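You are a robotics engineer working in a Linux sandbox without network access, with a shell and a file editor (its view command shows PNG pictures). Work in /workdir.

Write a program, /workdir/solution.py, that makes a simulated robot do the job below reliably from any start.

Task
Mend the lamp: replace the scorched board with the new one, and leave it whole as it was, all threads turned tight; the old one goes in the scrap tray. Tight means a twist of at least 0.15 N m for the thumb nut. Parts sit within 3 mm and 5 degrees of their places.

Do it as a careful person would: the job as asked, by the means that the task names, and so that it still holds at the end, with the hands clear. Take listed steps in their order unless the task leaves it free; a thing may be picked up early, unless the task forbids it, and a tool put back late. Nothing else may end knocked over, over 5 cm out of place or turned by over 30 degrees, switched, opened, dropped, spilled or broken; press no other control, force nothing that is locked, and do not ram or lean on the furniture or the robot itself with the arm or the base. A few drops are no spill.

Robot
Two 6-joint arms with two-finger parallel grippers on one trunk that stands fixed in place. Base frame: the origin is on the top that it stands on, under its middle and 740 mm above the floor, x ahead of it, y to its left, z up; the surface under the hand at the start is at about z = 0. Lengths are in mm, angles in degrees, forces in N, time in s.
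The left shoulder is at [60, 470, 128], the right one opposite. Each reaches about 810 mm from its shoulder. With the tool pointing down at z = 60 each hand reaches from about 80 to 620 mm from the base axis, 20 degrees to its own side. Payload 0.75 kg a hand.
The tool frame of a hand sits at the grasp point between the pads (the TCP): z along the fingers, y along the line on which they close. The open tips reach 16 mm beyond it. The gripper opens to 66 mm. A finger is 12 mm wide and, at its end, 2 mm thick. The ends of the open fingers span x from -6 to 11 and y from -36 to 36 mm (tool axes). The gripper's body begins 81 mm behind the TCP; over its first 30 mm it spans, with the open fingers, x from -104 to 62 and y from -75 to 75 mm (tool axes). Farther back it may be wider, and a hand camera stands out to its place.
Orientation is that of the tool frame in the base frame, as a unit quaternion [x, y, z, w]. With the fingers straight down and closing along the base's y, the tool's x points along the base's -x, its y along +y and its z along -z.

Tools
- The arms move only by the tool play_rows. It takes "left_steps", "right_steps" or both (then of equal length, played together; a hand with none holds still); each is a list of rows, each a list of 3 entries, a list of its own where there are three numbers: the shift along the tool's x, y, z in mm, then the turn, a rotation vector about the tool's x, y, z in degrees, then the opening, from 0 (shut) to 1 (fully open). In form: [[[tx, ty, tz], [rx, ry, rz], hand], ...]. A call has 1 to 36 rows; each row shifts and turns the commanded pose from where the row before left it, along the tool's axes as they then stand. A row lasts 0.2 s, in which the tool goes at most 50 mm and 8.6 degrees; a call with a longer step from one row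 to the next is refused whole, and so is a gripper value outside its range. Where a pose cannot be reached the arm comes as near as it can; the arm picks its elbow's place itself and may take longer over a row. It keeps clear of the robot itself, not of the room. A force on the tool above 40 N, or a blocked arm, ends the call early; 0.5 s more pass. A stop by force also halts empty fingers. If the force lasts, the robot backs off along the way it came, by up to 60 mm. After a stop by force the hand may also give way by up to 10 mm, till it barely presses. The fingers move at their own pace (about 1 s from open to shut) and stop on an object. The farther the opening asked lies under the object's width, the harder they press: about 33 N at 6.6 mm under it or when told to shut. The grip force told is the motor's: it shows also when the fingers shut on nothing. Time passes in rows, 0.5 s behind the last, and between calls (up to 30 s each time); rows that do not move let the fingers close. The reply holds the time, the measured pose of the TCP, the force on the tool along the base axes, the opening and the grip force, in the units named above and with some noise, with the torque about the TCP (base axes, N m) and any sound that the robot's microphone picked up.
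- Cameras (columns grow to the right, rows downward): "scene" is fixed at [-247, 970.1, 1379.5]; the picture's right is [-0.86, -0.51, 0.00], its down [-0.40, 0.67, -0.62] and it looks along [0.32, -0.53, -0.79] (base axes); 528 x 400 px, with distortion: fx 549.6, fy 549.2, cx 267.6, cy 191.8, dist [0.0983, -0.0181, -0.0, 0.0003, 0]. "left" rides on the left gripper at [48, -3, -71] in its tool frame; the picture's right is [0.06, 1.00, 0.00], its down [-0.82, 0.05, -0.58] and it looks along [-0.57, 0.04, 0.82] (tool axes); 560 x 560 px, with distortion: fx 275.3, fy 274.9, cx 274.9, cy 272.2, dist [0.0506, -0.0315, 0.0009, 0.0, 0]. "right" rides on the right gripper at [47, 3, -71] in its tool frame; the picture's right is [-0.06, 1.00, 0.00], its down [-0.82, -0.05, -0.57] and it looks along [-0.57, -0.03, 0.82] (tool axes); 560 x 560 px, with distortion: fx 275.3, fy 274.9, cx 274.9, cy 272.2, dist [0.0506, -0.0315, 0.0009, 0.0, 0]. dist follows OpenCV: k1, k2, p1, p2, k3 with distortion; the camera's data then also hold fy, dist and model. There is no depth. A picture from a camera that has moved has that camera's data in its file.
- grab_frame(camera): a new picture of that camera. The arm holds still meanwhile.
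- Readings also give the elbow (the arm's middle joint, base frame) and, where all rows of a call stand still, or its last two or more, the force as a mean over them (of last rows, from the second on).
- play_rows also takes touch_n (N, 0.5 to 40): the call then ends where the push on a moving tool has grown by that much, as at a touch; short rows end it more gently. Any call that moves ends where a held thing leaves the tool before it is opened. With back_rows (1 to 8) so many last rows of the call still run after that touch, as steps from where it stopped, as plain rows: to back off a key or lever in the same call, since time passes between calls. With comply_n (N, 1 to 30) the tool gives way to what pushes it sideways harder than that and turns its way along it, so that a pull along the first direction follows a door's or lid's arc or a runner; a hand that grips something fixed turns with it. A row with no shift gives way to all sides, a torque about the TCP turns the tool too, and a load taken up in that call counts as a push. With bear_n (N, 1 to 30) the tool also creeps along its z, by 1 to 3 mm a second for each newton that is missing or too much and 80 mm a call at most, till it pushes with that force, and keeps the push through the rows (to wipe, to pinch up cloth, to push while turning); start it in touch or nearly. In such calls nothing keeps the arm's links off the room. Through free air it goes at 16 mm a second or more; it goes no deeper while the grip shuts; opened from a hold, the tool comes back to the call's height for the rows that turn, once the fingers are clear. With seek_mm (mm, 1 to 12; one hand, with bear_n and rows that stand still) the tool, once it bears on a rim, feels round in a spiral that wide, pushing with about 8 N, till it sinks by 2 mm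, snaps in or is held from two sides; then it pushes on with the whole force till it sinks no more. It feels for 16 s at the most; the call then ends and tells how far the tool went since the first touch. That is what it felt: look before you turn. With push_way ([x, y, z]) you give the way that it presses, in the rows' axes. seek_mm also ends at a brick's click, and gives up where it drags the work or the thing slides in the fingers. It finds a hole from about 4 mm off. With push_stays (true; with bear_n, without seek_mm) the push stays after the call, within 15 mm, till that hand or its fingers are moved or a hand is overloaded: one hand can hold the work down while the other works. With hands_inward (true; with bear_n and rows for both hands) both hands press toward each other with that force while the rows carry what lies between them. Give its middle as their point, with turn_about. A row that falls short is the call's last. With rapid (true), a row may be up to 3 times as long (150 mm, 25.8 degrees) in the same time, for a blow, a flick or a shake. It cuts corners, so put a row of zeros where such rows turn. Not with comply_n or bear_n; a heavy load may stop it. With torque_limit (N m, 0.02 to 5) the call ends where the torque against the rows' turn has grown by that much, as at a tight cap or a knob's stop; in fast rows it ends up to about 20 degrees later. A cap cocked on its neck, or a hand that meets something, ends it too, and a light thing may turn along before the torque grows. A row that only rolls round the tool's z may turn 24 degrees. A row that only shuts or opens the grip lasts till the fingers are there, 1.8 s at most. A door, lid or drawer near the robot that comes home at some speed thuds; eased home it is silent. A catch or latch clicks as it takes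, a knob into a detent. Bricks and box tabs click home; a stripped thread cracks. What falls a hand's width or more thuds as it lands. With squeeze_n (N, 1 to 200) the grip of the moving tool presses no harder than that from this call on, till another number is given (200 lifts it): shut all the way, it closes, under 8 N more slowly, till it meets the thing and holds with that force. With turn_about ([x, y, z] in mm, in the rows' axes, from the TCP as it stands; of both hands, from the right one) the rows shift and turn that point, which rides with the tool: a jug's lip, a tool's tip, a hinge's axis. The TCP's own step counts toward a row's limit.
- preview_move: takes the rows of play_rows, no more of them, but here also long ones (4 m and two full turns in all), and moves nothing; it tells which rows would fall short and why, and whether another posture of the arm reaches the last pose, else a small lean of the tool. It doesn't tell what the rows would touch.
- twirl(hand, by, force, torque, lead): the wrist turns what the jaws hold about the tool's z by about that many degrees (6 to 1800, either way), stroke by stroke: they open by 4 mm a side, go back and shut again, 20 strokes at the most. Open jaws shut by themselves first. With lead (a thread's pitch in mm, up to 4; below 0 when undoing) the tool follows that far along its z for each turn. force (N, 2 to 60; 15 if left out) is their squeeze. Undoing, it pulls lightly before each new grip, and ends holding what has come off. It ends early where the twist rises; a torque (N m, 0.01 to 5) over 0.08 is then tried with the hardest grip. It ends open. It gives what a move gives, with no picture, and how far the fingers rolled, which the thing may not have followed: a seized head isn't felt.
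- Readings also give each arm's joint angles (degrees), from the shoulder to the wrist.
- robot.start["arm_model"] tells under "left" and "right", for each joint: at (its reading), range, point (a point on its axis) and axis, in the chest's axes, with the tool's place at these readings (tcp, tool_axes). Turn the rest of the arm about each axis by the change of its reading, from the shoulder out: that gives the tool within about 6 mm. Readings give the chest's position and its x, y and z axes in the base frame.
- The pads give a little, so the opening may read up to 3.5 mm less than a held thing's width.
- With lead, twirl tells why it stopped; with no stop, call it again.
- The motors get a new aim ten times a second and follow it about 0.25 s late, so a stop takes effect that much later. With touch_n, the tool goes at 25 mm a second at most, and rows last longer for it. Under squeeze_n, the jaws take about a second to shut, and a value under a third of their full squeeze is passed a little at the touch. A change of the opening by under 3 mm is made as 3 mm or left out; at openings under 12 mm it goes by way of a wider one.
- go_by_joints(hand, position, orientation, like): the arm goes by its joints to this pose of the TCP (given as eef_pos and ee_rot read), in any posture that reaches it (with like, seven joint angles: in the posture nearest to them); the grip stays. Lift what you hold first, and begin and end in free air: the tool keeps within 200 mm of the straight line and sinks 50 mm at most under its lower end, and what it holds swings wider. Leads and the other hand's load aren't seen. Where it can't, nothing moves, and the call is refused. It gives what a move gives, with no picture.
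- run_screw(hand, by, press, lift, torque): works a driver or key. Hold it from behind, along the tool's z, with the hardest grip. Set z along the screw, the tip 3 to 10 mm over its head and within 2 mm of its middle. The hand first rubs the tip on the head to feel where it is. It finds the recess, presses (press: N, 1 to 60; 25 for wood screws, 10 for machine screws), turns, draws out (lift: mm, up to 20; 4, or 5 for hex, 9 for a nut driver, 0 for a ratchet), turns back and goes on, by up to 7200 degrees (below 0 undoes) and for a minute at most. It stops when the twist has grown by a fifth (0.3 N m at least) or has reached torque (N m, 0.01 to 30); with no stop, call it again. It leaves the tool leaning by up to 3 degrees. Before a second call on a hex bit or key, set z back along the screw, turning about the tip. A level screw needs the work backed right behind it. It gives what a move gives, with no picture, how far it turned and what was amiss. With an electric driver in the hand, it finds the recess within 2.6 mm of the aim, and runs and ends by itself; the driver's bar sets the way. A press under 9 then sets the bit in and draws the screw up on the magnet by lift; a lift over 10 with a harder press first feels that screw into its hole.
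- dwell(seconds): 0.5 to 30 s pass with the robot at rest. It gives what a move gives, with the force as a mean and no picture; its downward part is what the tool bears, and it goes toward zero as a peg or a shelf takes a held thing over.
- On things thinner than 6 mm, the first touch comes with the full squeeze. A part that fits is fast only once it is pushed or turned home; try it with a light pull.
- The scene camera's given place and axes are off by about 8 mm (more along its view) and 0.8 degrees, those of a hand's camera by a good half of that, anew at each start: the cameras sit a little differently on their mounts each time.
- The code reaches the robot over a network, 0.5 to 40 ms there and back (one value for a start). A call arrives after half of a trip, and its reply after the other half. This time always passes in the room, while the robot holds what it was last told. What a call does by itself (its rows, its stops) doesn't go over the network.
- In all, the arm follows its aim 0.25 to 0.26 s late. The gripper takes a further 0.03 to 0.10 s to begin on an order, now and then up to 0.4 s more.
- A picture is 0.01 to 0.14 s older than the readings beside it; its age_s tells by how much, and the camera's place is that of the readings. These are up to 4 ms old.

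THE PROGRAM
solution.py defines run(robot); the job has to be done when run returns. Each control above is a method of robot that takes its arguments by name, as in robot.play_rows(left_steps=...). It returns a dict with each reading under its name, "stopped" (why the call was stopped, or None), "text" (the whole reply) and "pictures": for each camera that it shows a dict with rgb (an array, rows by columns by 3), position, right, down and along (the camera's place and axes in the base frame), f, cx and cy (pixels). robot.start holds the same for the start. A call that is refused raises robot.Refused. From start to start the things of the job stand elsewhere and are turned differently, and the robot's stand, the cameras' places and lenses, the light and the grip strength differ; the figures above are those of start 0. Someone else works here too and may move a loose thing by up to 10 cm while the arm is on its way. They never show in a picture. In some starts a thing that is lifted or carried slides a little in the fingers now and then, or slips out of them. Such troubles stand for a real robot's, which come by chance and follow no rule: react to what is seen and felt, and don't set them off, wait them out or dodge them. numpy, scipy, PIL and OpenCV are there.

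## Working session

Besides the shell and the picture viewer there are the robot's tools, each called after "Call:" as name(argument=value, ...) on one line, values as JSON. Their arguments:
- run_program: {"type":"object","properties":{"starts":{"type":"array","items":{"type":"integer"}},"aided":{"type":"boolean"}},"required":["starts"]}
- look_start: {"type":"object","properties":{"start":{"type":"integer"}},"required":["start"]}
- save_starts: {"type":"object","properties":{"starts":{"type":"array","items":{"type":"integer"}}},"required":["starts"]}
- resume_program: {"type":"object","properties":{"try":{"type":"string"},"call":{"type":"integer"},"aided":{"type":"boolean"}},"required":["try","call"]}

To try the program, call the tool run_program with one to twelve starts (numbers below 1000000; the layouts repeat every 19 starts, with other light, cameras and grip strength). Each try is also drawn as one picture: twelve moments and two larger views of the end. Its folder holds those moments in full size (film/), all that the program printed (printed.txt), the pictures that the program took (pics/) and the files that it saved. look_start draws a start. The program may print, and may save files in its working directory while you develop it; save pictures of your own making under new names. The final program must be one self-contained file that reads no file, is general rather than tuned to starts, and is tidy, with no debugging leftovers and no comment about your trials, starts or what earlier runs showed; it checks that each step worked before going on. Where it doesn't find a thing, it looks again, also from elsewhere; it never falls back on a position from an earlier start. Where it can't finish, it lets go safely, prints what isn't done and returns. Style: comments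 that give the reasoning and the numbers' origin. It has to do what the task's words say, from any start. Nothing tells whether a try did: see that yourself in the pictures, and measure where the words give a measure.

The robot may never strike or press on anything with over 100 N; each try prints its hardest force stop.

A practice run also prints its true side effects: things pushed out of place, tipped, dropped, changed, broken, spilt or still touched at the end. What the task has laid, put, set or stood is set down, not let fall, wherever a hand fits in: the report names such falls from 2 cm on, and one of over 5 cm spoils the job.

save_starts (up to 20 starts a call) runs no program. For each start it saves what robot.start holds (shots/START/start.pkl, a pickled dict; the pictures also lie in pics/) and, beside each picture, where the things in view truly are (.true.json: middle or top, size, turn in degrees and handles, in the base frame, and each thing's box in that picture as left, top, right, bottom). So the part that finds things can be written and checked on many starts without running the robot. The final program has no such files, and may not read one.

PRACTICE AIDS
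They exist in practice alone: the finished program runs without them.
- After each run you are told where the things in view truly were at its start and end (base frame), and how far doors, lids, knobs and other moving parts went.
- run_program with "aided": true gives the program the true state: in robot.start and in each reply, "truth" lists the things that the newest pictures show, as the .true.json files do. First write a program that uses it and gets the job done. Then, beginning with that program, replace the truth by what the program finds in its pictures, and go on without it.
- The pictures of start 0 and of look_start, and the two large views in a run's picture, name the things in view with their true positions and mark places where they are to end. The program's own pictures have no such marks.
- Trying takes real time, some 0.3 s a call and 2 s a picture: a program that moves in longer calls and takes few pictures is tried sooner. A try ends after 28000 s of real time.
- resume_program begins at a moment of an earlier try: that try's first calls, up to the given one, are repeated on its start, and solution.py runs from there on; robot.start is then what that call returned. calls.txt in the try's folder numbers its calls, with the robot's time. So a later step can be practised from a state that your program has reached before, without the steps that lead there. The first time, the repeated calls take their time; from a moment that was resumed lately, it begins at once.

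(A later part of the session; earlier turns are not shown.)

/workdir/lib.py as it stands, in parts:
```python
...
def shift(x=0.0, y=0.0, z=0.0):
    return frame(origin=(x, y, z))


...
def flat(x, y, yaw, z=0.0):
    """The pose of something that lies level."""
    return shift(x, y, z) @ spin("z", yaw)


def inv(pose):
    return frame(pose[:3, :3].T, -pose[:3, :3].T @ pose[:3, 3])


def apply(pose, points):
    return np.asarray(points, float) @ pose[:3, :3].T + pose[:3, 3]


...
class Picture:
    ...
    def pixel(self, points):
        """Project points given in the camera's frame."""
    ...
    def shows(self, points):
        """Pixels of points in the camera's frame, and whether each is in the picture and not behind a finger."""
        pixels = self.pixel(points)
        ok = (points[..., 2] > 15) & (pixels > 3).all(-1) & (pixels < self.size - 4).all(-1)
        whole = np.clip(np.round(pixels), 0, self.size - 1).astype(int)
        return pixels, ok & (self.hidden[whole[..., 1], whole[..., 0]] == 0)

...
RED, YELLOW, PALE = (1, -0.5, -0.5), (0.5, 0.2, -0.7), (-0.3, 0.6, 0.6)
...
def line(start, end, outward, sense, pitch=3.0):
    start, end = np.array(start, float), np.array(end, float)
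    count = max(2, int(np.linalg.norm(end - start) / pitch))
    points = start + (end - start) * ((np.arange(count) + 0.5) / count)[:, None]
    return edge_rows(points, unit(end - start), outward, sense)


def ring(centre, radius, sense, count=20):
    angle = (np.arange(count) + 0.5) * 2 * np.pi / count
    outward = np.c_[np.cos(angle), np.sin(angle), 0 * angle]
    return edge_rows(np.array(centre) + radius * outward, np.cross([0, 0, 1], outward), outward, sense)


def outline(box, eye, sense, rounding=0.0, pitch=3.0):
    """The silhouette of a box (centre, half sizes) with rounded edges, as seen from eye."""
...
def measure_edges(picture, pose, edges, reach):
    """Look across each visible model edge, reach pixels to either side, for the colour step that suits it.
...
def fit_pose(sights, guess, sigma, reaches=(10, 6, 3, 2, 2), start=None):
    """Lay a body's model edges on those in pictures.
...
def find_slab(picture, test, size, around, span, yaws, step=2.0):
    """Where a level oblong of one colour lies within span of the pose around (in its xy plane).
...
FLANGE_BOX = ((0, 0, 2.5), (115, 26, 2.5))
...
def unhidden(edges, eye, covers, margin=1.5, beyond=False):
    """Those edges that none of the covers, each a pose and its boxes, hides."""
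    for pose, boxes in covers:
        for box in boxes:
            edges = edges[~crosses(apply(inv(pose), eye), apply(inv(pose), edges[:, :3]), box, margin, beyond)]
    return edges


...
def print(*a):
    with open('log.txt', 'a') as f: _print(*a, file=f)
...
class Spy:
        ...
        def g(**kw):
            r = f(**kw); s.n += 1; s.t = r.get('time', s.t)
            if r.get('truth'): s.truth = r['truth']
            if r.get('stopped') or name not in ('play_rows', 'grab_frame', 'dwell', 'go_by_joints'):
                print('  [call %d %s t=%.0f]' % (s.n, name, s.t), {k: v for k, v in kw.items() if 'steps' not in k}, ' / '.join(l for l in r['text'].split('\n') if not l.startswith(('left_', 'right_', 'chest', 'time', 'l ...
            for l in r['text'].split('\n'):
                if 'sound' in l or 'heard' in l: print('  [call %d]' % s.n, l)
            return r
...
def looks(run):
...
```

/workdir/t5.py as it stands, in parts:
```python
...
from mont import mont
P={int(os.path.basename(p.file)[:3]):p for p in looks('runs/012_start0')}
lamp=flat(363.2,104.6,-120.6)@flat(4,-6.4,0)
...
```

View /workdir/v/a.png

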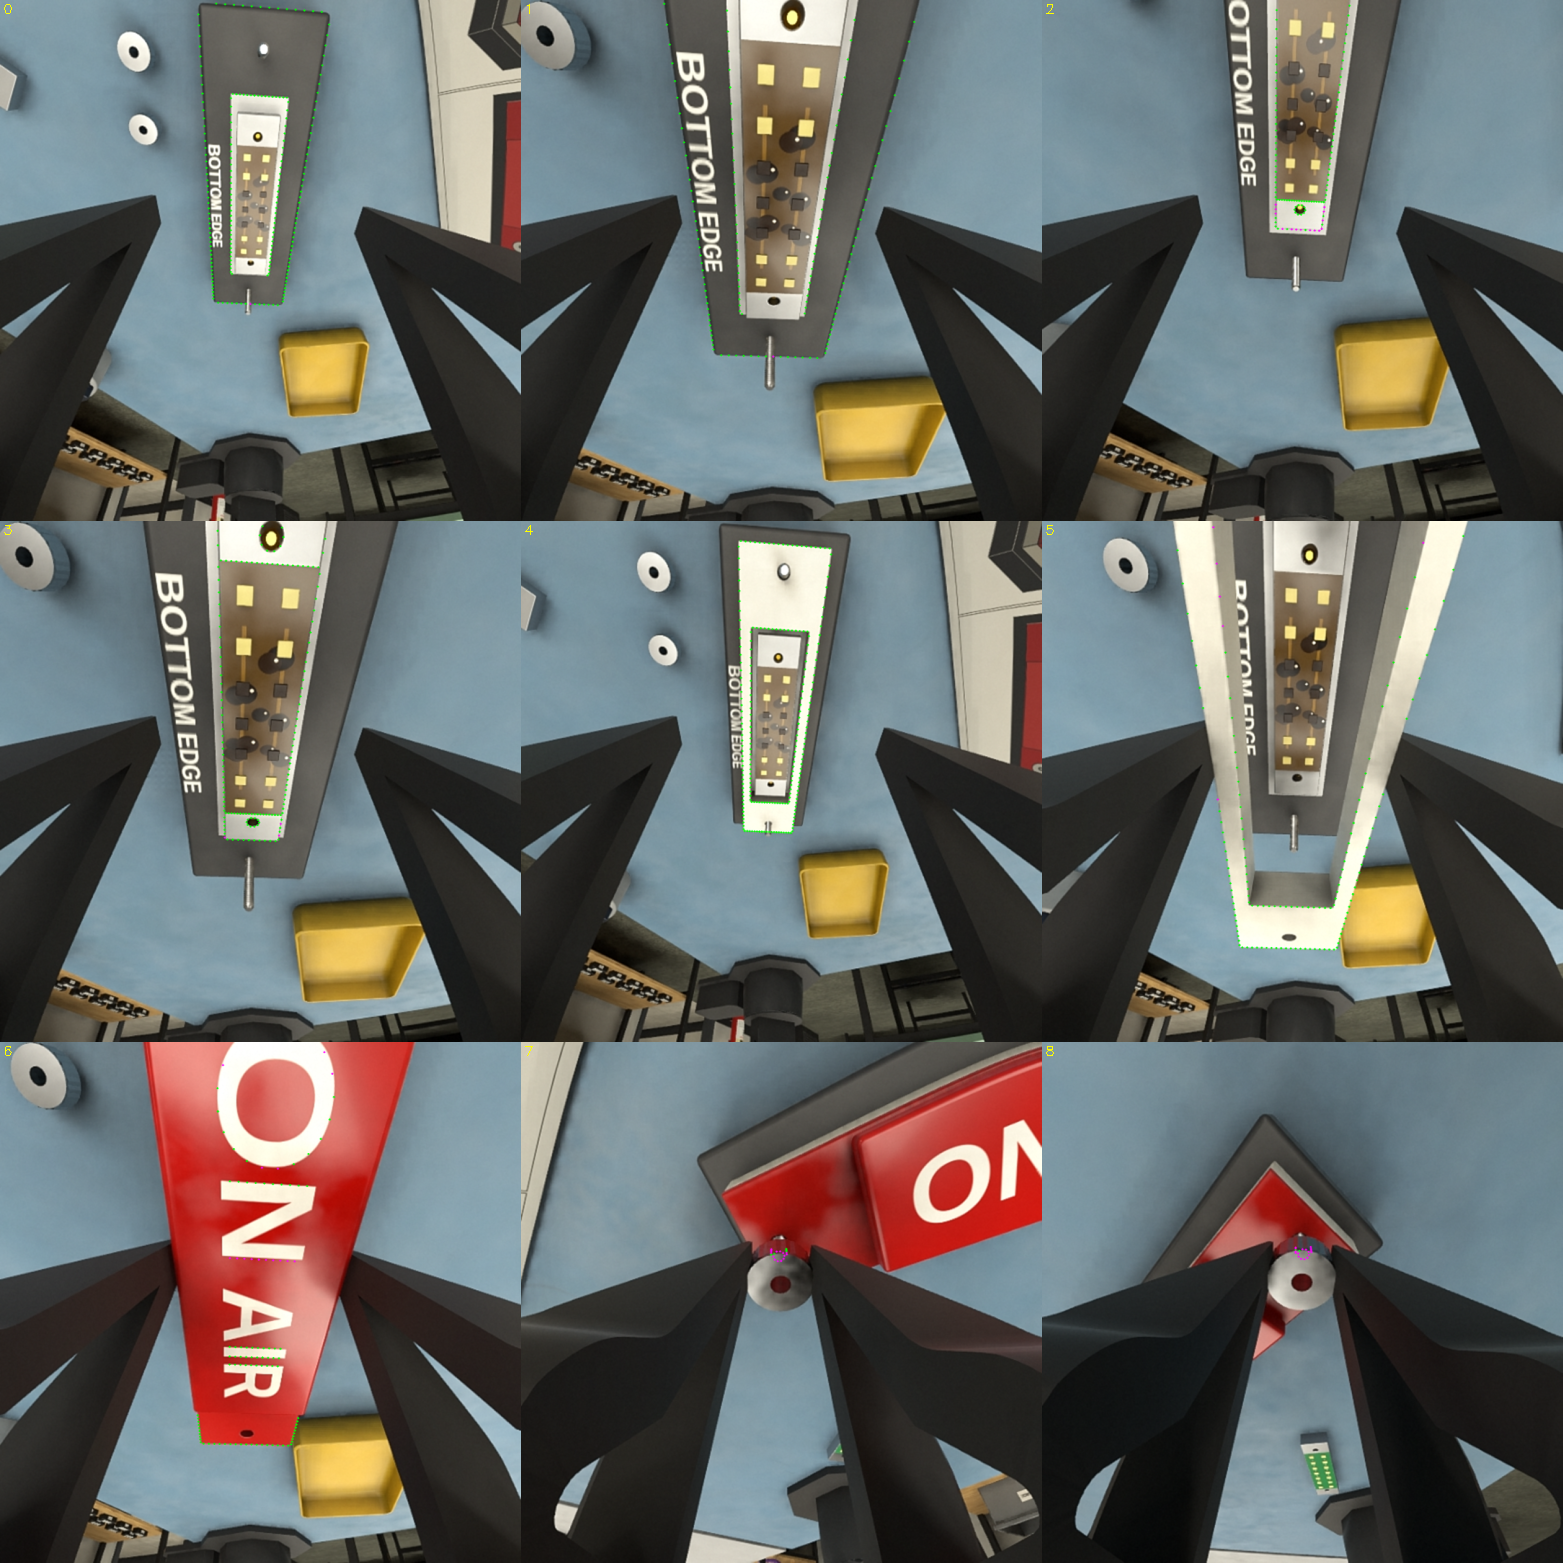

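```bash
cd /workdir && cat > t6.py <<'EOF'
from lib import *
import lib
P={int(os.path.basename(p.file)[:3]):p for p in looks('runs/012_start0')}
lamp=flat(363.2,104.6,-120.6)@flat(4,-6.4,0)
def model(v):
    dome=((0,0,9),(68,v[0],6))
    def e(eye):
        flange = unhidden(outline(FLANGE_BOX, eye, RED), eye, [(np.eye(4), [dome])], 0.0, True)
        d=outline(dome,eye,RED,v[1]);d=unhidden(d[d[:,2]>8],eye,[(np.eye(4),[FLANGE_BOX])],.3,True)
        st=[line((x, -10, 15), (x, 10, 15), (side, 0, 0), PALE, 2.0) for x, side in zip(v[2:7],(-1,1,-1,1,-1))]
        return np.vstack([flange,d, ring((v[7], v[9], 15), v[8], PALE)] + st)
    return e
v0=np.array([25,2,-29,-9.4,25.4,30.3,34.7,-43.6,11.5,0])
poses={}
for n in (17,22,148,150):
    p=P[n];g=lamp@shift(z=50)
    if n<30: g=find_slab(p,is_red,(230,52),lamp@shift(z=58),60,np.arange(-12,13,2))[0]@shift(z=-8)
    f=fit_pose([(p,p.pose,model(v0))],g,(10,10,10,4,4,4),(16,10,6,3,2,2));poses[n]=f.pose;print(n,f.share,f.count)
for n in (159,166):
    p=P[n];f=fit_pose([(p,p.pose,model(v0))],p.hand@inv(P[150].hand)@poses[150],(6,6,4,2,4,2));poses[n]=f.pose;print(n,f.share,f.count)
p=P[168];f=fit_pose([(p,p.pose,model(v0))],poses[166],(6,6,4,2,4,2));poses[168]=f.pose;print(168,f.share,f.count)
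def report(v):
    for n,pose in poses.items():
        p=P[n];e=model(v);f=fit_pose([(p,p.pose,e)],pose,(3,3,3,2,2,2),(3,2,2));seen=inv(p.pose)@f.pose
        E=e(inv(seen)[:3,3]);_,ok=p.shows(apply(seen,E[:,:3]));E=E[ok]
        pts,px,nrm,w=measure_edges(p,seen,E,3)
        u=p.pixel(apply(seen,pts));per=((p.pixel(apply(seen,pts+.1*E[:,6:9]))-u)*nrm).sum(1)*10
        m=((px-u)*nrm).sum(1)/per
        G={'fl':E[:,2]<6,'dome':(E[:,2]>8)&(E[:,9]>0)}
        for k in range(5):G['s%d'%k]=(E[:,0]==v[2+k])
        O=(E[:,9]<0)&(E[:,0]<-31)
        G['Ox-']=O&(E[:,6]<-.8);G['Ox+']=O&(E[:,6]>.8);G['Oy-']=O&(E[:,7]<-.8);G['Oy+']=O&(E[:,7]>.8);G['Od']=O&(abs(E[:,7])<.8)&(abs(E[:,6])<.8)
        print(n,'%.2f'%f.share,' '.join('%s %.2f'%(k,np.median(m[g])) for k,g in G.items() if g.any()))
report(v0)
report(np.array([25,2,-29,-9.6,25.5,30.2,34.7,-43.6,11.5,0.1]))
EOF
python3 t6.py
```

```text
17 0.9444444444444444 238
22 0.9597989949748744 191
148 0.9132653061224489 179
150 0.9065934065934066 165
159 0.8988095238095238 151
166 0.9101123595505618 162
168 0.9358974358974359 146
17 0.94 fl -0.02 dome -0.02 s0 -0.01 s1 -0.42 s2 -0.20 s3 0.12 s4 0.13 Ox- 0.10 Ox+ -0.18 Oy- 0.04 Oy+ 0.13 Od 0.32
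22 0.96 fl -0.02 dome -0.00 s0 -0.08 s1 -0.33 s2 -0.24 s3 0.19 s4 0.03 Ox- -0.03 Ox+ -0.16 Oy- 0.06 Oy+ 0.09 Od 0.28
148 0.89 fl -0.04 dome 0.03 s0 0.01 s1 -0.52 s2 -0.24 s3 0.02 s4 0.06 Ox- 0.05 Ox+ -0.27 Oy- -0.06 Oy+ 0.12 Od 0.24
150 0.91 fl -0.03 dome -0.00 s0 0.01 s1 -0.51 s2 -0.33 s3 0.11 s4 -0.00 Ox+ -0.26 Oy- -0.02 Oy+ 0.12 Od 0.11
159 0.90 fl -0.04 dome -0.00 s0 0.01 s1 -0.50 s2 -0.31 s3 0.09 s4 -0.01 Ox+ -0.28 Oy- -0.01 Oy+ 0.13 Od 0.10
166 0.91 fl -0.01 dome -0.01 s0 0.01 s1 -0.52 s2 -0.32 s3 0.04 s4 -0.02 Ox+ -0.30 Oy- -0.02 Oy+ 0.12 Od 0.01
168 0.94 fl 0.01 dome -0.01 s0 -0.00 s1 -0.55 s2 -0.12 s3 0.05 s4 0.19 Ox- -0.03 Ox+ -0.23 Oy- -0.12 Oy+ 0.17 Od 0.25
17 0.94 fl -0.03 dome -0.02 s0 -0.04 s1 -0.20 s2 -0.12 s3 0.25 s4 0.08 Ox- 0.11 Ox+ -0.14 Oy- 0.13 Oy+ 0.06 Od 0.32
22 0.96 fl -0.03 dome 0.01 s0 -0.10 s1 -0.12 s2 -0.14 s3 0.30 s4 0.04 Ox- -0.03 Ox+ -0.11 Oy- 0.14 Oy+ 0.01 Od 0.24
148 0.97 fl -0.07 dome 0.00 s0 0.00 s1 -0.30 s2 -0.15 s3 0.15 s4 0.04 Ox- 0.10 Ox+ -0.25 Oy- 0.07 Oy+ 0.03 Od 0.26
150 0.91 fl -0.03 dome -0.00 s0 0.02 s1 -0.31 s2 -0.21 s3 0.22 s4 -0.00 Ox+ -0.24 Oy- 0.07 Oy+ 0.03 Od 0.27
159 0.90 fl -0.03 dome -0.00 s0 0.02 s1 -0.32 s2 -0.21 s3 0.22 s4 -0.01 Ox+ -0.27 Oy- 0.06 Oy+ 0.05 Od 0.26
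166 0.92 fl -0.02 dome -0.01 s0 0.02 s1 -0.33 s2 -0.20 s3 0.10 s4 -0.00 Ox+ -0.29 Oy- 0.05 Oy+ 0.04 Od 0.12
168 0.99 fl 0.02 dome -0.00 s0 -0.03 s1 -0.33 s2 0.01 s3 0.17 s4 0.18 Ox- -0.04 Ox+ -0.19 Oy- -0.04 Oy+ 0.09 Od 0.25
```

```bash
cd /workdir; ls; wc -l src/*.py dev.py x3.py
```

```text
build.py
dev.py
fit.py
fits.pkl
kin.py
lib.py
mont.py
old
pics
runs
shots
solution.py
src
start0
t1.py
t2.py
t3.py
t4.py
t5.py
t6.py
v
x1.py
x2.py
x3.py
x4.py
   90 src/a_base.py
  211 src/b_vision.py
  113 src/c_parts.py
  215 src/d_arm.py
   21 src/e_job.py
   73 dev.py
   79 x3.py
  802 total
```

```bash
cd /workdir; cat src/a_base.py src/b_vision.py
```

```text
import itertools

import cv2
import numpy as np
from scipy.optimize import least_squares
from scipy.spatial.transform import Rotation


class Trouble(Exception):
    """A step did not work and could not be put right."""


# ---------------------------------------------------------------- geometry

def turn(vector):
    return cv2.Rodrigues(np.array(vector, float))[0]


def rotvec(matrix):
    return Rotation.from_matrix(matrix).as_rotvec()


def frame(rotation=np.eye(3), origin=(0, 0, 0)):
    pose = np.eye(4)
    pose[:3, :3] = rotation
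    pose[:3, 3] = origin
    return pose


def shift(x=0.0, y=0.0, z=0.0):
    return frame(origin=(x, y, z))


def spin(axis, degrees):
    return frame(turn(np.eye(3)["xyz".index(axis)] * np.radians(degrees)))


def flat(x, y, yaw, z=0.0):
    """The pose of something that lies level."""
    return shift(x, y, z) @ spin("z", yaw)


def inv(pose):
    return frame(pose[:3, :3].T, -pose[:3, :3].T @ pose[:3, 3])


def apply(pose, points):
    return np.asarray(points, float) @ pose[:3, :3].T + pose[:3, 3]


def twist(six):
    return frame(turn(six[3:]), six[:3])


def untwist(pose):
    return np.r_[pose[:3, 3], rotvec(pose[:3, :3])]


def unit(v):
    return v / np.maximum(np.linalg.norm(v, axis=-1, keepdims=True), 1e-12)


def yaw_of(pose):
    return np.degrees(np.arctan2(pose[1, 0], pose[0, 0]))


def tilt_of(pose):
    return np.degrees(np.arccos(min(1.0, abs(pose[2, 2]))))


def levelled(pose, z):
    return flat(pose[0, 3], pose[1, 3], yaw_of(pose), z)


def wrap(degrees, period=360.0):
    return (degrees + period / 2) % period - period / 2


def gap(goal, pose):
    """What is missing from pose to goal, along and about the base's axes (mm, radians)."""
    return np.r_[goal[:3, 3] - pose[:3, 3], rotvec(goal[:3, :3] @ pose[:3, :3].T)]


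def apart(a, b):
    """Distance of two poses, seen from above."""
    return float(np.hypot(*(a[:2, 3] - b[:2, 3])))


# Fingers straight down; the camera then looks along the +x of the frame that this is put on.
DOWN = spin("y", 180)


# ---------------------------------------------------------------- pictures

class Picture:
    """One camera picture, its lens and (as .pose) where the camera is believed to be."""

    def __init__(self, data):
        axes = np.array([data["right"], data["down"], data["along"]], float).T
        self.pose = frame(Rotation.from_matrix(axes).as_matrix(), data["position"])
        self.focal = np.array([data["f"], data.get("fy", data["f"])], float)
        self.centre = np.array([data["cx"], data["cy"]], float)
        self.dist = np.array(data.get("dist", np.zeros(5)), float)
        self.rgb = np.asarray(data["rgb"])
        self.smooth = cv2.GaussianBlur(self.rgb.astype(np.float32), (0, 0), 0.7)
        self.size = np.array(self.rgb.shape[1::-1])
        self.hidden = np.zeros(self.rgb.shape[:2], np.uint8)

    def pixel(self, points):
        """Project points given in the camera's frame."""
        depth = np.maximum(points[..., 2], 1e-3)
        x, y = points[..., 0] / depth, points[..., 1] / depth
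        k1, k2, p1, p2, k3 = self.dist
        r2 = np.minimum(x * x + y * y, 2.2)  # beyond the picture's corner the polynomial folds back
        gain = 1 + r2 * (k1 + r2 * (k2 + r2 * k3))
        bent = [x * gain + 2 * p1 * x * y + p2 * (r2 + 2 * x * x),
                y * gain + p1 * (r2 + 2 * y * y) + 2 * p2 * x * y]
        return np.stack(bent, -1) * self.focal + self.centre

    def shows(self, points):
        """Pixels of points in the camera's frame, and whether each is in the picture and not behind a finger."""
        pixels = self.pixel(points)
        ok = (points[..., 2] > 15) & (pixels > 3).all(-1) & (pixels < self.size - 4).all(-1)
        whole = np.clip(np.round(pixels), 0, self.size - 1).astype(int)
        return pixels, ok & (self.hidden[whole[..., 1], whole[..., 0]] == 0)

    def sample(self, pixels, image=None):
        pixels = np.clip(pixels, -9, 9999).astype(np.float32)
        return cv2.remap(self.smooth if image is None else image, pixels[..., 0], pixels[..., 1],
                         cv2.INTER_LINEAR, borderMode=cv2.BORDER_REPLICATE)


# An edge is a row of 12 numbers: point, tangent, outward direction, and the way in RGB
# in which the inside differs from the outside (zeros: any way).
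RED, YELLOW, PALE = (1, -0.5, -0.5), (0.5, 0.2, -0.7), (-0.3, 0.6, 0.6)
DARK, BRIGHT, ANY = (-0.3, -0.3, -0.5), (0.5, 0.3, 0.2), (0, 0, 0)


def edge_rows(points, tangent, outward, sense):
    return np.hstack([points] + [np.broadcast_to(v, points.shape) for v in (tangent, outward, sense)])


def line(start, end, outward, sense, pitch=3.0):
    start, end = np.array(start, float), np.array(end, float)
    count = max(2, int(np.linalg.norm(end - start) / pitch))
    points = start + (end - start) * ((np.arange(count) + 0.5) / count)[:, None]
    return edge_rows(points, unit(end - start), outward, sense)


def ring(centre, radius, sense, count=20):
    angle = (np.arange(count) + 0.5) * 2 * np.pi / count
    outward = np.c_[np.cos(angle), np.sin(angle), 0 * angle]
    return edge_rows(np.array(centre) + radius * outward, np.cross([0, 0, 1], outward), outward, sense)


def outline(box, eye, sense, rounding=0.0, pitch=3.0):
    """The silhouette of a box (centre, half sizes) with rounded edges, as seen from eye."""
    centre, core = np.array(box[0], float), np.array(box[1], float) - rounding
    rows = [np.zeros((0, 12))]
    for a in range(3):
        along, b, c = np.eye(3)[a], (a + 1) % 3, (a + 2) % 3
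        for side_b, side_c in ((-1, -1), (-1, 1), (1, -1), (1, 1)):
            middle = centre + np.eye(3)[b] * side_b * core[b] + np.eye(3)[c] * side_c * core[c]
            sight = (eye - middle) * (1 - along)
            lean = min(1.0, rounding / np.linalg.norm(sight))
            for hand in (-1, 1):
                outward = hand * np.cross(along, unit(sight)) * np.sqrt(1 - lean ** 2) + unit(sight) * lean
                if outward[b] * side_b > 0 and outward[c] * side_c > 0:
                    at = middle + rounding * outward
                    rows.append(line(at - along * core[a], at + along * core[a], outward, sense, pitch))
    return np.vstack(rows)


def crosses(eye, points, box, margin=0.0, beyond=False):
    """Whether the sight lines to points meet a box on their way (or, with beyond, anywhere)."""
    sight = points - eye
    sight = np.where(abs(sight) < 1e-9, 1e-9, sight)
    half = np.array(box[1]) + margin
    near, far = (box[0] - half - eye) / sight, (box[0] + half - eye) / sight
    enter, leave = np.minimum(near, far).max(1), np.maximum(near, far).min(1)
    return (enter < leave) & (leave > 0) & (beyond | (enter < 1))


def measure_edges(picture, pose, edges, reach):
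    """Look across each visible model edge, reach pixels to either side, for the colour step that suits it.

    Returns the model points, the pixels found, the normals in the picture and a weight from 0 to 1."""
    pixels, ok = picture.shows(apply(pose, edges[:, :3]))
    edges, pixels = edges[ok], pixels[ok]
    if len(edges) == 0:
        return edges[:, :3], pixels, pixels, np.zeros(0)
    tangent = unit(picture.pixel(apply(pose, edges[:, :3] + 0.1 * edges[:, 3:6])) - pixels)
    normal = tangent[:, ::-1] * [1, -1]
    outward = picture.pixel(apply(pose, edges[:, :3] + 0.1 * edges[:, 6:9])) - pixels
    normal *= np.where((outward * normal).sum(1) < 0, -1, 1)[:, None]
    steps = np.arange(-reach - 1, reach + 1.01, 0.5)
    across = pixels[:, None] + steps[None, :, None] * normal[:, None]
    profile = sum(picture.sample(across + k * tangent[:, None]) for k in (-1.2, 0, 1.2)) / 3
    slope, steps = profile[:, :-2] - profile[:, 2:], steps[1:-1]
    sense = edges[:, 9:12]
    score = np.where(sense.any(1)[:, None], np.einsum("nmc,nc->nm", slope, sense),
                     np.linalg.norm(slope, axis=2) / np.sqrt(3))
    peak = np.zeros(score.shape, bool)
    peak[:, 1:-1] = (score[:, 1:-1] >= score[:, :-2]) & (score[:, 1:-1] > score[:, 2:])
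    merit = np.sqrt(np.maximum(score, 0)) * np.exp(-0.5 * (steps / (0.8 * reach)) ** 2)
    best = np.clip(np.argmax(np.where(peak, merit, -1), 1), 1, len(steps) - 2)
    each = np.arange(len(edges))
    left, top, right = score[each, best - 1], score[each, best], score[each, best + 1]
    offset = steps[best] + 0.25 * np.clip((left - right) / np.minimum(left - 2 * top + right, -1e-6), -1, 1)
    # Grain makes steps of about 2 grey levels per pixel; from 12 on an edge counts fully.
    weight = np.where(peak[each, best], np.clip((top - 2) / 10, 0, 1), 0)
    return edges[:, :3], pixels + offset[:, None] * normal, normal, weight


class Fit:
    """A fitted pose, the share of its edges that the pictures bear out, and how firmly they pin it."""

    def __init__(self, pose, share=0.0, count=0, firmness=np.zeros((6, 6))):
        self.pose, self.share, self.count, self.firmness = pose, share, count, firmness


def fit_pose(sights, guess, sigma, reaches=(10, 6, 3, 2, 2), start=None):
    """Lay a body's model edges on those in pictures.

    sights: (picture, the camera's pose, edges as a function of the eye in the body's frame).
    sigma says how far the body may lie off the guess: mm along and degrees about its own axes."""
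    prior = np.diag(1 / (np.array(sigma, float) * np.r_[1, 1, 1, [np.pi / 180] * 3]) ** 2)
    pose = guess if start is None else start
    for reach in reaches:
        found = []
        for picture, camera, edges in sights:
            seen = inv(camera) @ pose
            found.append(measure_edges(picture, seen, edges(inv(seen)[:3, 3]), reach))
        weight = np.concatenate([f[3] for f in found])
        if len(weight) < 8:
            return Fit(pose)

        def misses(at):
            return np.concatenate([((pixels - picture.pixel(apply(inv(camera) @ at, points))) * normal).sum(1)
                                   for (picture, camera, _), (points, pixels, normal, _) in zip(sights, found)])

        miss = misses(pose)
        slopes = np.stack([(miss - misses(pose @ twist(np.eye(6)[k] * step))) / step
                           for k, step in enumerate([1e-2] * 3 + [1e-4] * 3)], 1)
        for round_ in range(4):
            scale = max(0.5, reach / (2 + round_))
            trust = weight / (1 + (miss / scale) ** 2) ** 2 / (2 * scale) ** 2
            firmness = slopes.T @ (slopes * trust[:, None])
            pull = slopes.T @ (trust * miss) + prior @ untwist(inv(pose) @ guess)
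            pose = pose @ twist(np.linalg.solve(firmness + prior, pull))
            miss = misses(pose)
    good = (abs(miss) < 1) & (weight > 0.25)
    return Fit(pose, good.mean(), int(good.sum()), firmness)


def from_above(picture, pose, half, step):
    """The picture as it lies on the xy plane of pose: colours, where they are known, and the points."""
    x, y = np.meshgrid(np.arange(-half[0], half[0] + step / 2, step), np.arange(-half[1], half[1] + step / 2, step))
    points = apply(pose, np.stack([x, y, 0 * x], -1))
    pixels, known = picture.shows(apply(inv(picture.pose), points))
    return picture.sample(pixels), known, points


def is_red(rgb):
    r, g, b = np.moveaxis(rgb, -1, 0)
    return (r - g > 0.16 * r + 6) & (g - b < 0.6 * (r - g))


def is_green(rgb):
    r, g, b = np.moveaxis(rgb, -1, 0)
    return (g - r > 0.1 * g + 3) & (g - b > 0.1 * g + 3)


def is_yellow(rgb):
    r, g, b = np.moveaxis(rgb, -1, 0)
    return (g - b > 0.3 * r + 6) & (r > g)


def find_slab(picture, test, size, around, span, yaws, step=2.0):
    """Where a level oblong of one colour lies within span of the pose around (in its xy plane).

    Returns the pose and a score: 1 where all of it is seen in that colour and none of its surroundings."""
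    reach = span + size[0] / 2 + 12
    rgb, known, points = from_above(picture, around, (reach, reach), step)
    votes = np.where(known, np.where(test(rgb), 1.0, -1.0), 0.0).astype(np.float32)
    radius = int(np.hypot(size[0] + 24, size[1] + 24) / 2 / step)
    x, y = np.meshgrid(*[np.arange(-radius, radius + 1) * step] * 2)
    near = np.linalg.norm(points[..., :2] - around[:2, 3], axis=-1) <= span
    coloured, other = np.maximum(votes, 0), np.maximum(-votes, 0)
    best = (around, -1.0)
    for yaw in yaws:
        c, s = np.cos(np.radians(yaw)), np.sin(np.radians(yaw))
        out = np.maximum(abs(c * x + s * y) - size[0] / 2, abs(c * y - s * x) - size[1] / 2)
        inside, rim = (out <= 0).astype(np.float32), ((out > 0) & (out < 12)).astype(np.float32)
        score = (cv2.filter2D(coloured, -1, inside - rim, borderType=cv2.BORDER_CONSTANT)
                 - 0.5 * cv2.filter2D(other, -1, inside, borderType=cv2.BORDER_CONSTANT)) / inside.sum()
        score[~near] = -1
        at = np.unravel_index(np.argmax(score), score.shape)
        if score[at] > best[1]:
            best = (frame(around[:3, :3], points[at]) @ spin("z", yaw), float(score[at]))
    return best
```

```bash
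cd /workdir; cat src/c_parts.py src/e_job.py
```

```text
# ---------------------------------------------------------------- the parts
# Each part's frame lies in the middle of its underside, x along its length. The sizes (mm) were
# measured in hand camera pictures. A box is its centre and its half sizes.

STUD_X, STUD_TOP, PIN_X, PIN_TOP, CASE_TOP = 103.0, 65.0, 56.0, 42.0, 32.0
CASE_BOX = ((0, 0, 16), (125, 40, 16))
BOARD_BOX = ((0, 0, 6), (70, 15, 6))
REFLECTOR_BOX = ((0, 0, 9), (115, 26, 9))
REFLECTOR_BARS = ([((0, y, 9), (115, 3.5, 9)) for y in (-22.5, 22.5)]
                  + [((x, 0, 9), (20.5, 26, 9)) for x in (-94.5, 94.5)])
FLANGE_BOX = ((0, 0, 2.5), (115, 26, 2.5))
DOME_BOX = ((0, 0, 9), (68, 25, 6))
NUT_BOX = ((0, 0, 8), (11, 11, 8))
TRAY_BOX = ((0, 0, 14), (100, 60, 14))
TRAY_FLOOR = 4.0


def oblong(half_x, half_y, z, sense, pitch=3.0):
    """The four edges of a level oblong."""
    return np.vstack([line((side * half_x, -half_y, z), (side * half_x, half_y, z), (side, 0, 0), sense, pitch / 2)
                      for side in (-1, 1)]
                     + [line((-half_x, side * half_y, z), (half_x, side * half_y, z), (0, side, 0), sense, pitch)
                        for side in (-1, 1)])


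def placed(edges, pose):
    rotation = pose[:3, :3].T
    return np.hstack([apply(pose, edges[:, :3]), edges[:, 3:6] @ rotation, edges[:, 6:9] @ rotation, edges[:, 9:]])


def unhidden(edges, eye, covers, margin=1.5, beyond=False):
    """Those edges that none of the covers, each a pose and its boxes, hides."""
    for pose, boxes in covers:
        for box in boxes:
            edges = edges[~crosses(apply(inv(pose), eye), apply(inv(pose), edges[:, :3]), box, margin, beyond)]
    return edges


def nut_edges(eye):
    return np.vstack([ring((0, 0, 16), 11, ANY), ring((0, 0, 16), 3.2, DARK, 10)])


def board_edges(eye):
    """The coloured middle, the pale ends and their holes: the same on the new and on the scorched board."""
    ends = outline(BOARD_BOX, eye, ANY)
    return np.vstack([oblong(50, 15, 12, ANY), ends[(abs(ends[:, 0]) > 52) & (ends[:, 2] > 11)]]
                     + [ring((x, 0, 12), 3.3, DARK, 10) for x in (-PIN_X, PIN_X)])


def reflector_edges(eye):
    """The white top face; its sides and the window's walls are always darker."""
    return np.vstack([oblong(115, 26, 18, BRIGHT, 5.0), oblong(74, 19, 18, DARK, 5.0)])


def lens_edges(eye):
    """The flange against its surroundings, and the upright strokes of ON AIR, which pin it lengthwise."""
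    flange = unhidden(outline(FLANGE_BOX, eye, RED), eye, [(np.eye(4), [DOME_BOX])], 0.3, True)
    strokes = [line((x, -10, 15), (x, 10, 15), (side, 0, 0), PALE, 2.0)
               for x, side in ((-29.0, -1), (-9.4, 1), (25.4, -1), (30.3, 1), (34.7, -1))]
    return np.vstack([flange, ring((-43.6, 0, 15), 11.5, PALE)] + strokes)


def case_edges(eye):
    edges = outline(CASE_BOX, eye, DARK, 3.0, 5.0)
    return np.vstack([edges[edges[:, 2] > 10], oblong(80, 20, CASE_TOP, BRIGHT, 5.0)])


def stud_edges(eye):
    """The flat end of an M6 stud and its two flanks, as they show over the lens."""
    across = unit(np.cross([0, 0, 1], eye))
    return np.vstack([ring((0, 0, STUD_TOP), 2.1, ANY, 10)]
                     + [line(side * 3 * across + [0, 0, 58], side * 3 * across + [0, 0, 64], side * across, PALE, 1.2)
                        for side in (-1, 1)])


def tray_edges(eye):
    edges = outline(TRAY_BOX, eye, YELLOW, 0.0, 5.0)
    return edges[(edges[:, 2] > 27) & (np.minimum(100 - abs(edges[:, 0]), 60) + np.minimum(60 - abs(edges[:, 1]), 100) > 14)]


# A fingertip's corners in the tool's frame, and how its two visible long edges run back from
# them, per mm of z: fitted to hand camera pictures at several openings.
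TIP_Z, TIP_NEAR, TIP_FAR, TIP_THICK = 16.0, 8.3, -1.55, 2.0
OUTER_RUN, INNER_RUN = np.array([0.199, 0.437, -1]), np.array([-0.366, 0.102, -1])


def finger_lines(width):
    """For the +y finger: near corner, far corner, and points far up its outer and inner edges."""
    near, far = np.array([TIP_NEAR, width / 2 - 0.13, TIP_Z]), np.array([TIP_FAR, width / 2 - 0.13, TIP_Z])
    back = near + [0, TIP_THICK, 0]
    return near, far, back + np.outer(np.linspace(0, 45, 16), OUTER_RUN), far + np.outer(np.linspace(0, 75, 26), INNER_RUN)


def finger_edges(width):
    near, far, outer, inner = finger_lines(width)
    one = np.vstack([line(near - [1, 0, 0], far + [1, 0, 0], (0, -1, 0.3), DARK, 0.8),
                     line(outer[1], outer[10], (1, 0, 0), DARK, 1.5),
                     line(inner[1], inner[15], (0, -1, 0), DARK, 2.0)])
    return np.vstack([one, one * np.r_[[1, -1, 1] * 3, 1, 1, 1]])


def finger_mask(picture, mount, width):
    """The part of a hand camera's picture that the fingers may hide, with 4 pixels to spare."""
    mask = np.zeros(picture.rgb.shape[:2], np.uint8)
    near, _, outer, inner = finger_lines(width)
    for side in (-1, 1):
        tip, out, inside = (picture.pixel(apply(inv(mount), p * [1, side, 1])) for p in (near, outer, inner))
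        wing = picture.centre[0] + side * picture.size[0]
        corners = [[wing, out[-1, 1]], [wing, 2 * picture.size[1]], [inside[-1, 0], 2 * picture.size[1]]]
        cv2.fillPoly(mask, [np.round(np.vstack([tip, out, corners, inside[::-1]])).astype(np.int32)], 1)
    return cv2.dilate(mask, np.ones((9, 9), np.uint8))


def calibrate(arm, lamp, pictures):
    """Joint offsets, camera mount and the lamp's place, from pictures of the lamp."""
    mount = arm.mount
    radians = np.r_[1, 1, 1, [np.pi / 180] * 3]
    fingers = np.linalg.cholesky(arm.mount_firmness + np.diag((np.r_[0.1, 0.1, 0.1, 2, 2, 2] / radians) ** 2)).T
    seen = [(p, inv(p.pose) @ fit.pose, np.linalg.cholesky(fit.firmness + 1e-6 * np.eye(6)).T) for p, fit in pictures]

    def misses(x):
        at = lamp @ flat(*x[12:15])
        rows = [x[:6] / [1.0, 0.5, 0.7, 3, 2, 3], fingers @ (x[6:12] * radians)]
        for picture, in_camera, firm in seen:
            camera = arm.forward(picture.joints + x[:6]) @ twist(x[6:12] * radians) @ mount
            rows.append(0.7 * firm @ untwist(inv(camera @ in_camera) @ at))
        return np.concatenate(rows)

    result = least_squares(misses, np.r_[arm.offsets, np.zeros(9)], loss="soft_l1", f_scale=2.0)
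    x = result.x
    print("cal", arm.side, x.round(2), round(result.cost, 1))
    return x[:6], twist(x[6:12] * radians) @ mount, lamp @ flat(*x[12:15])
```

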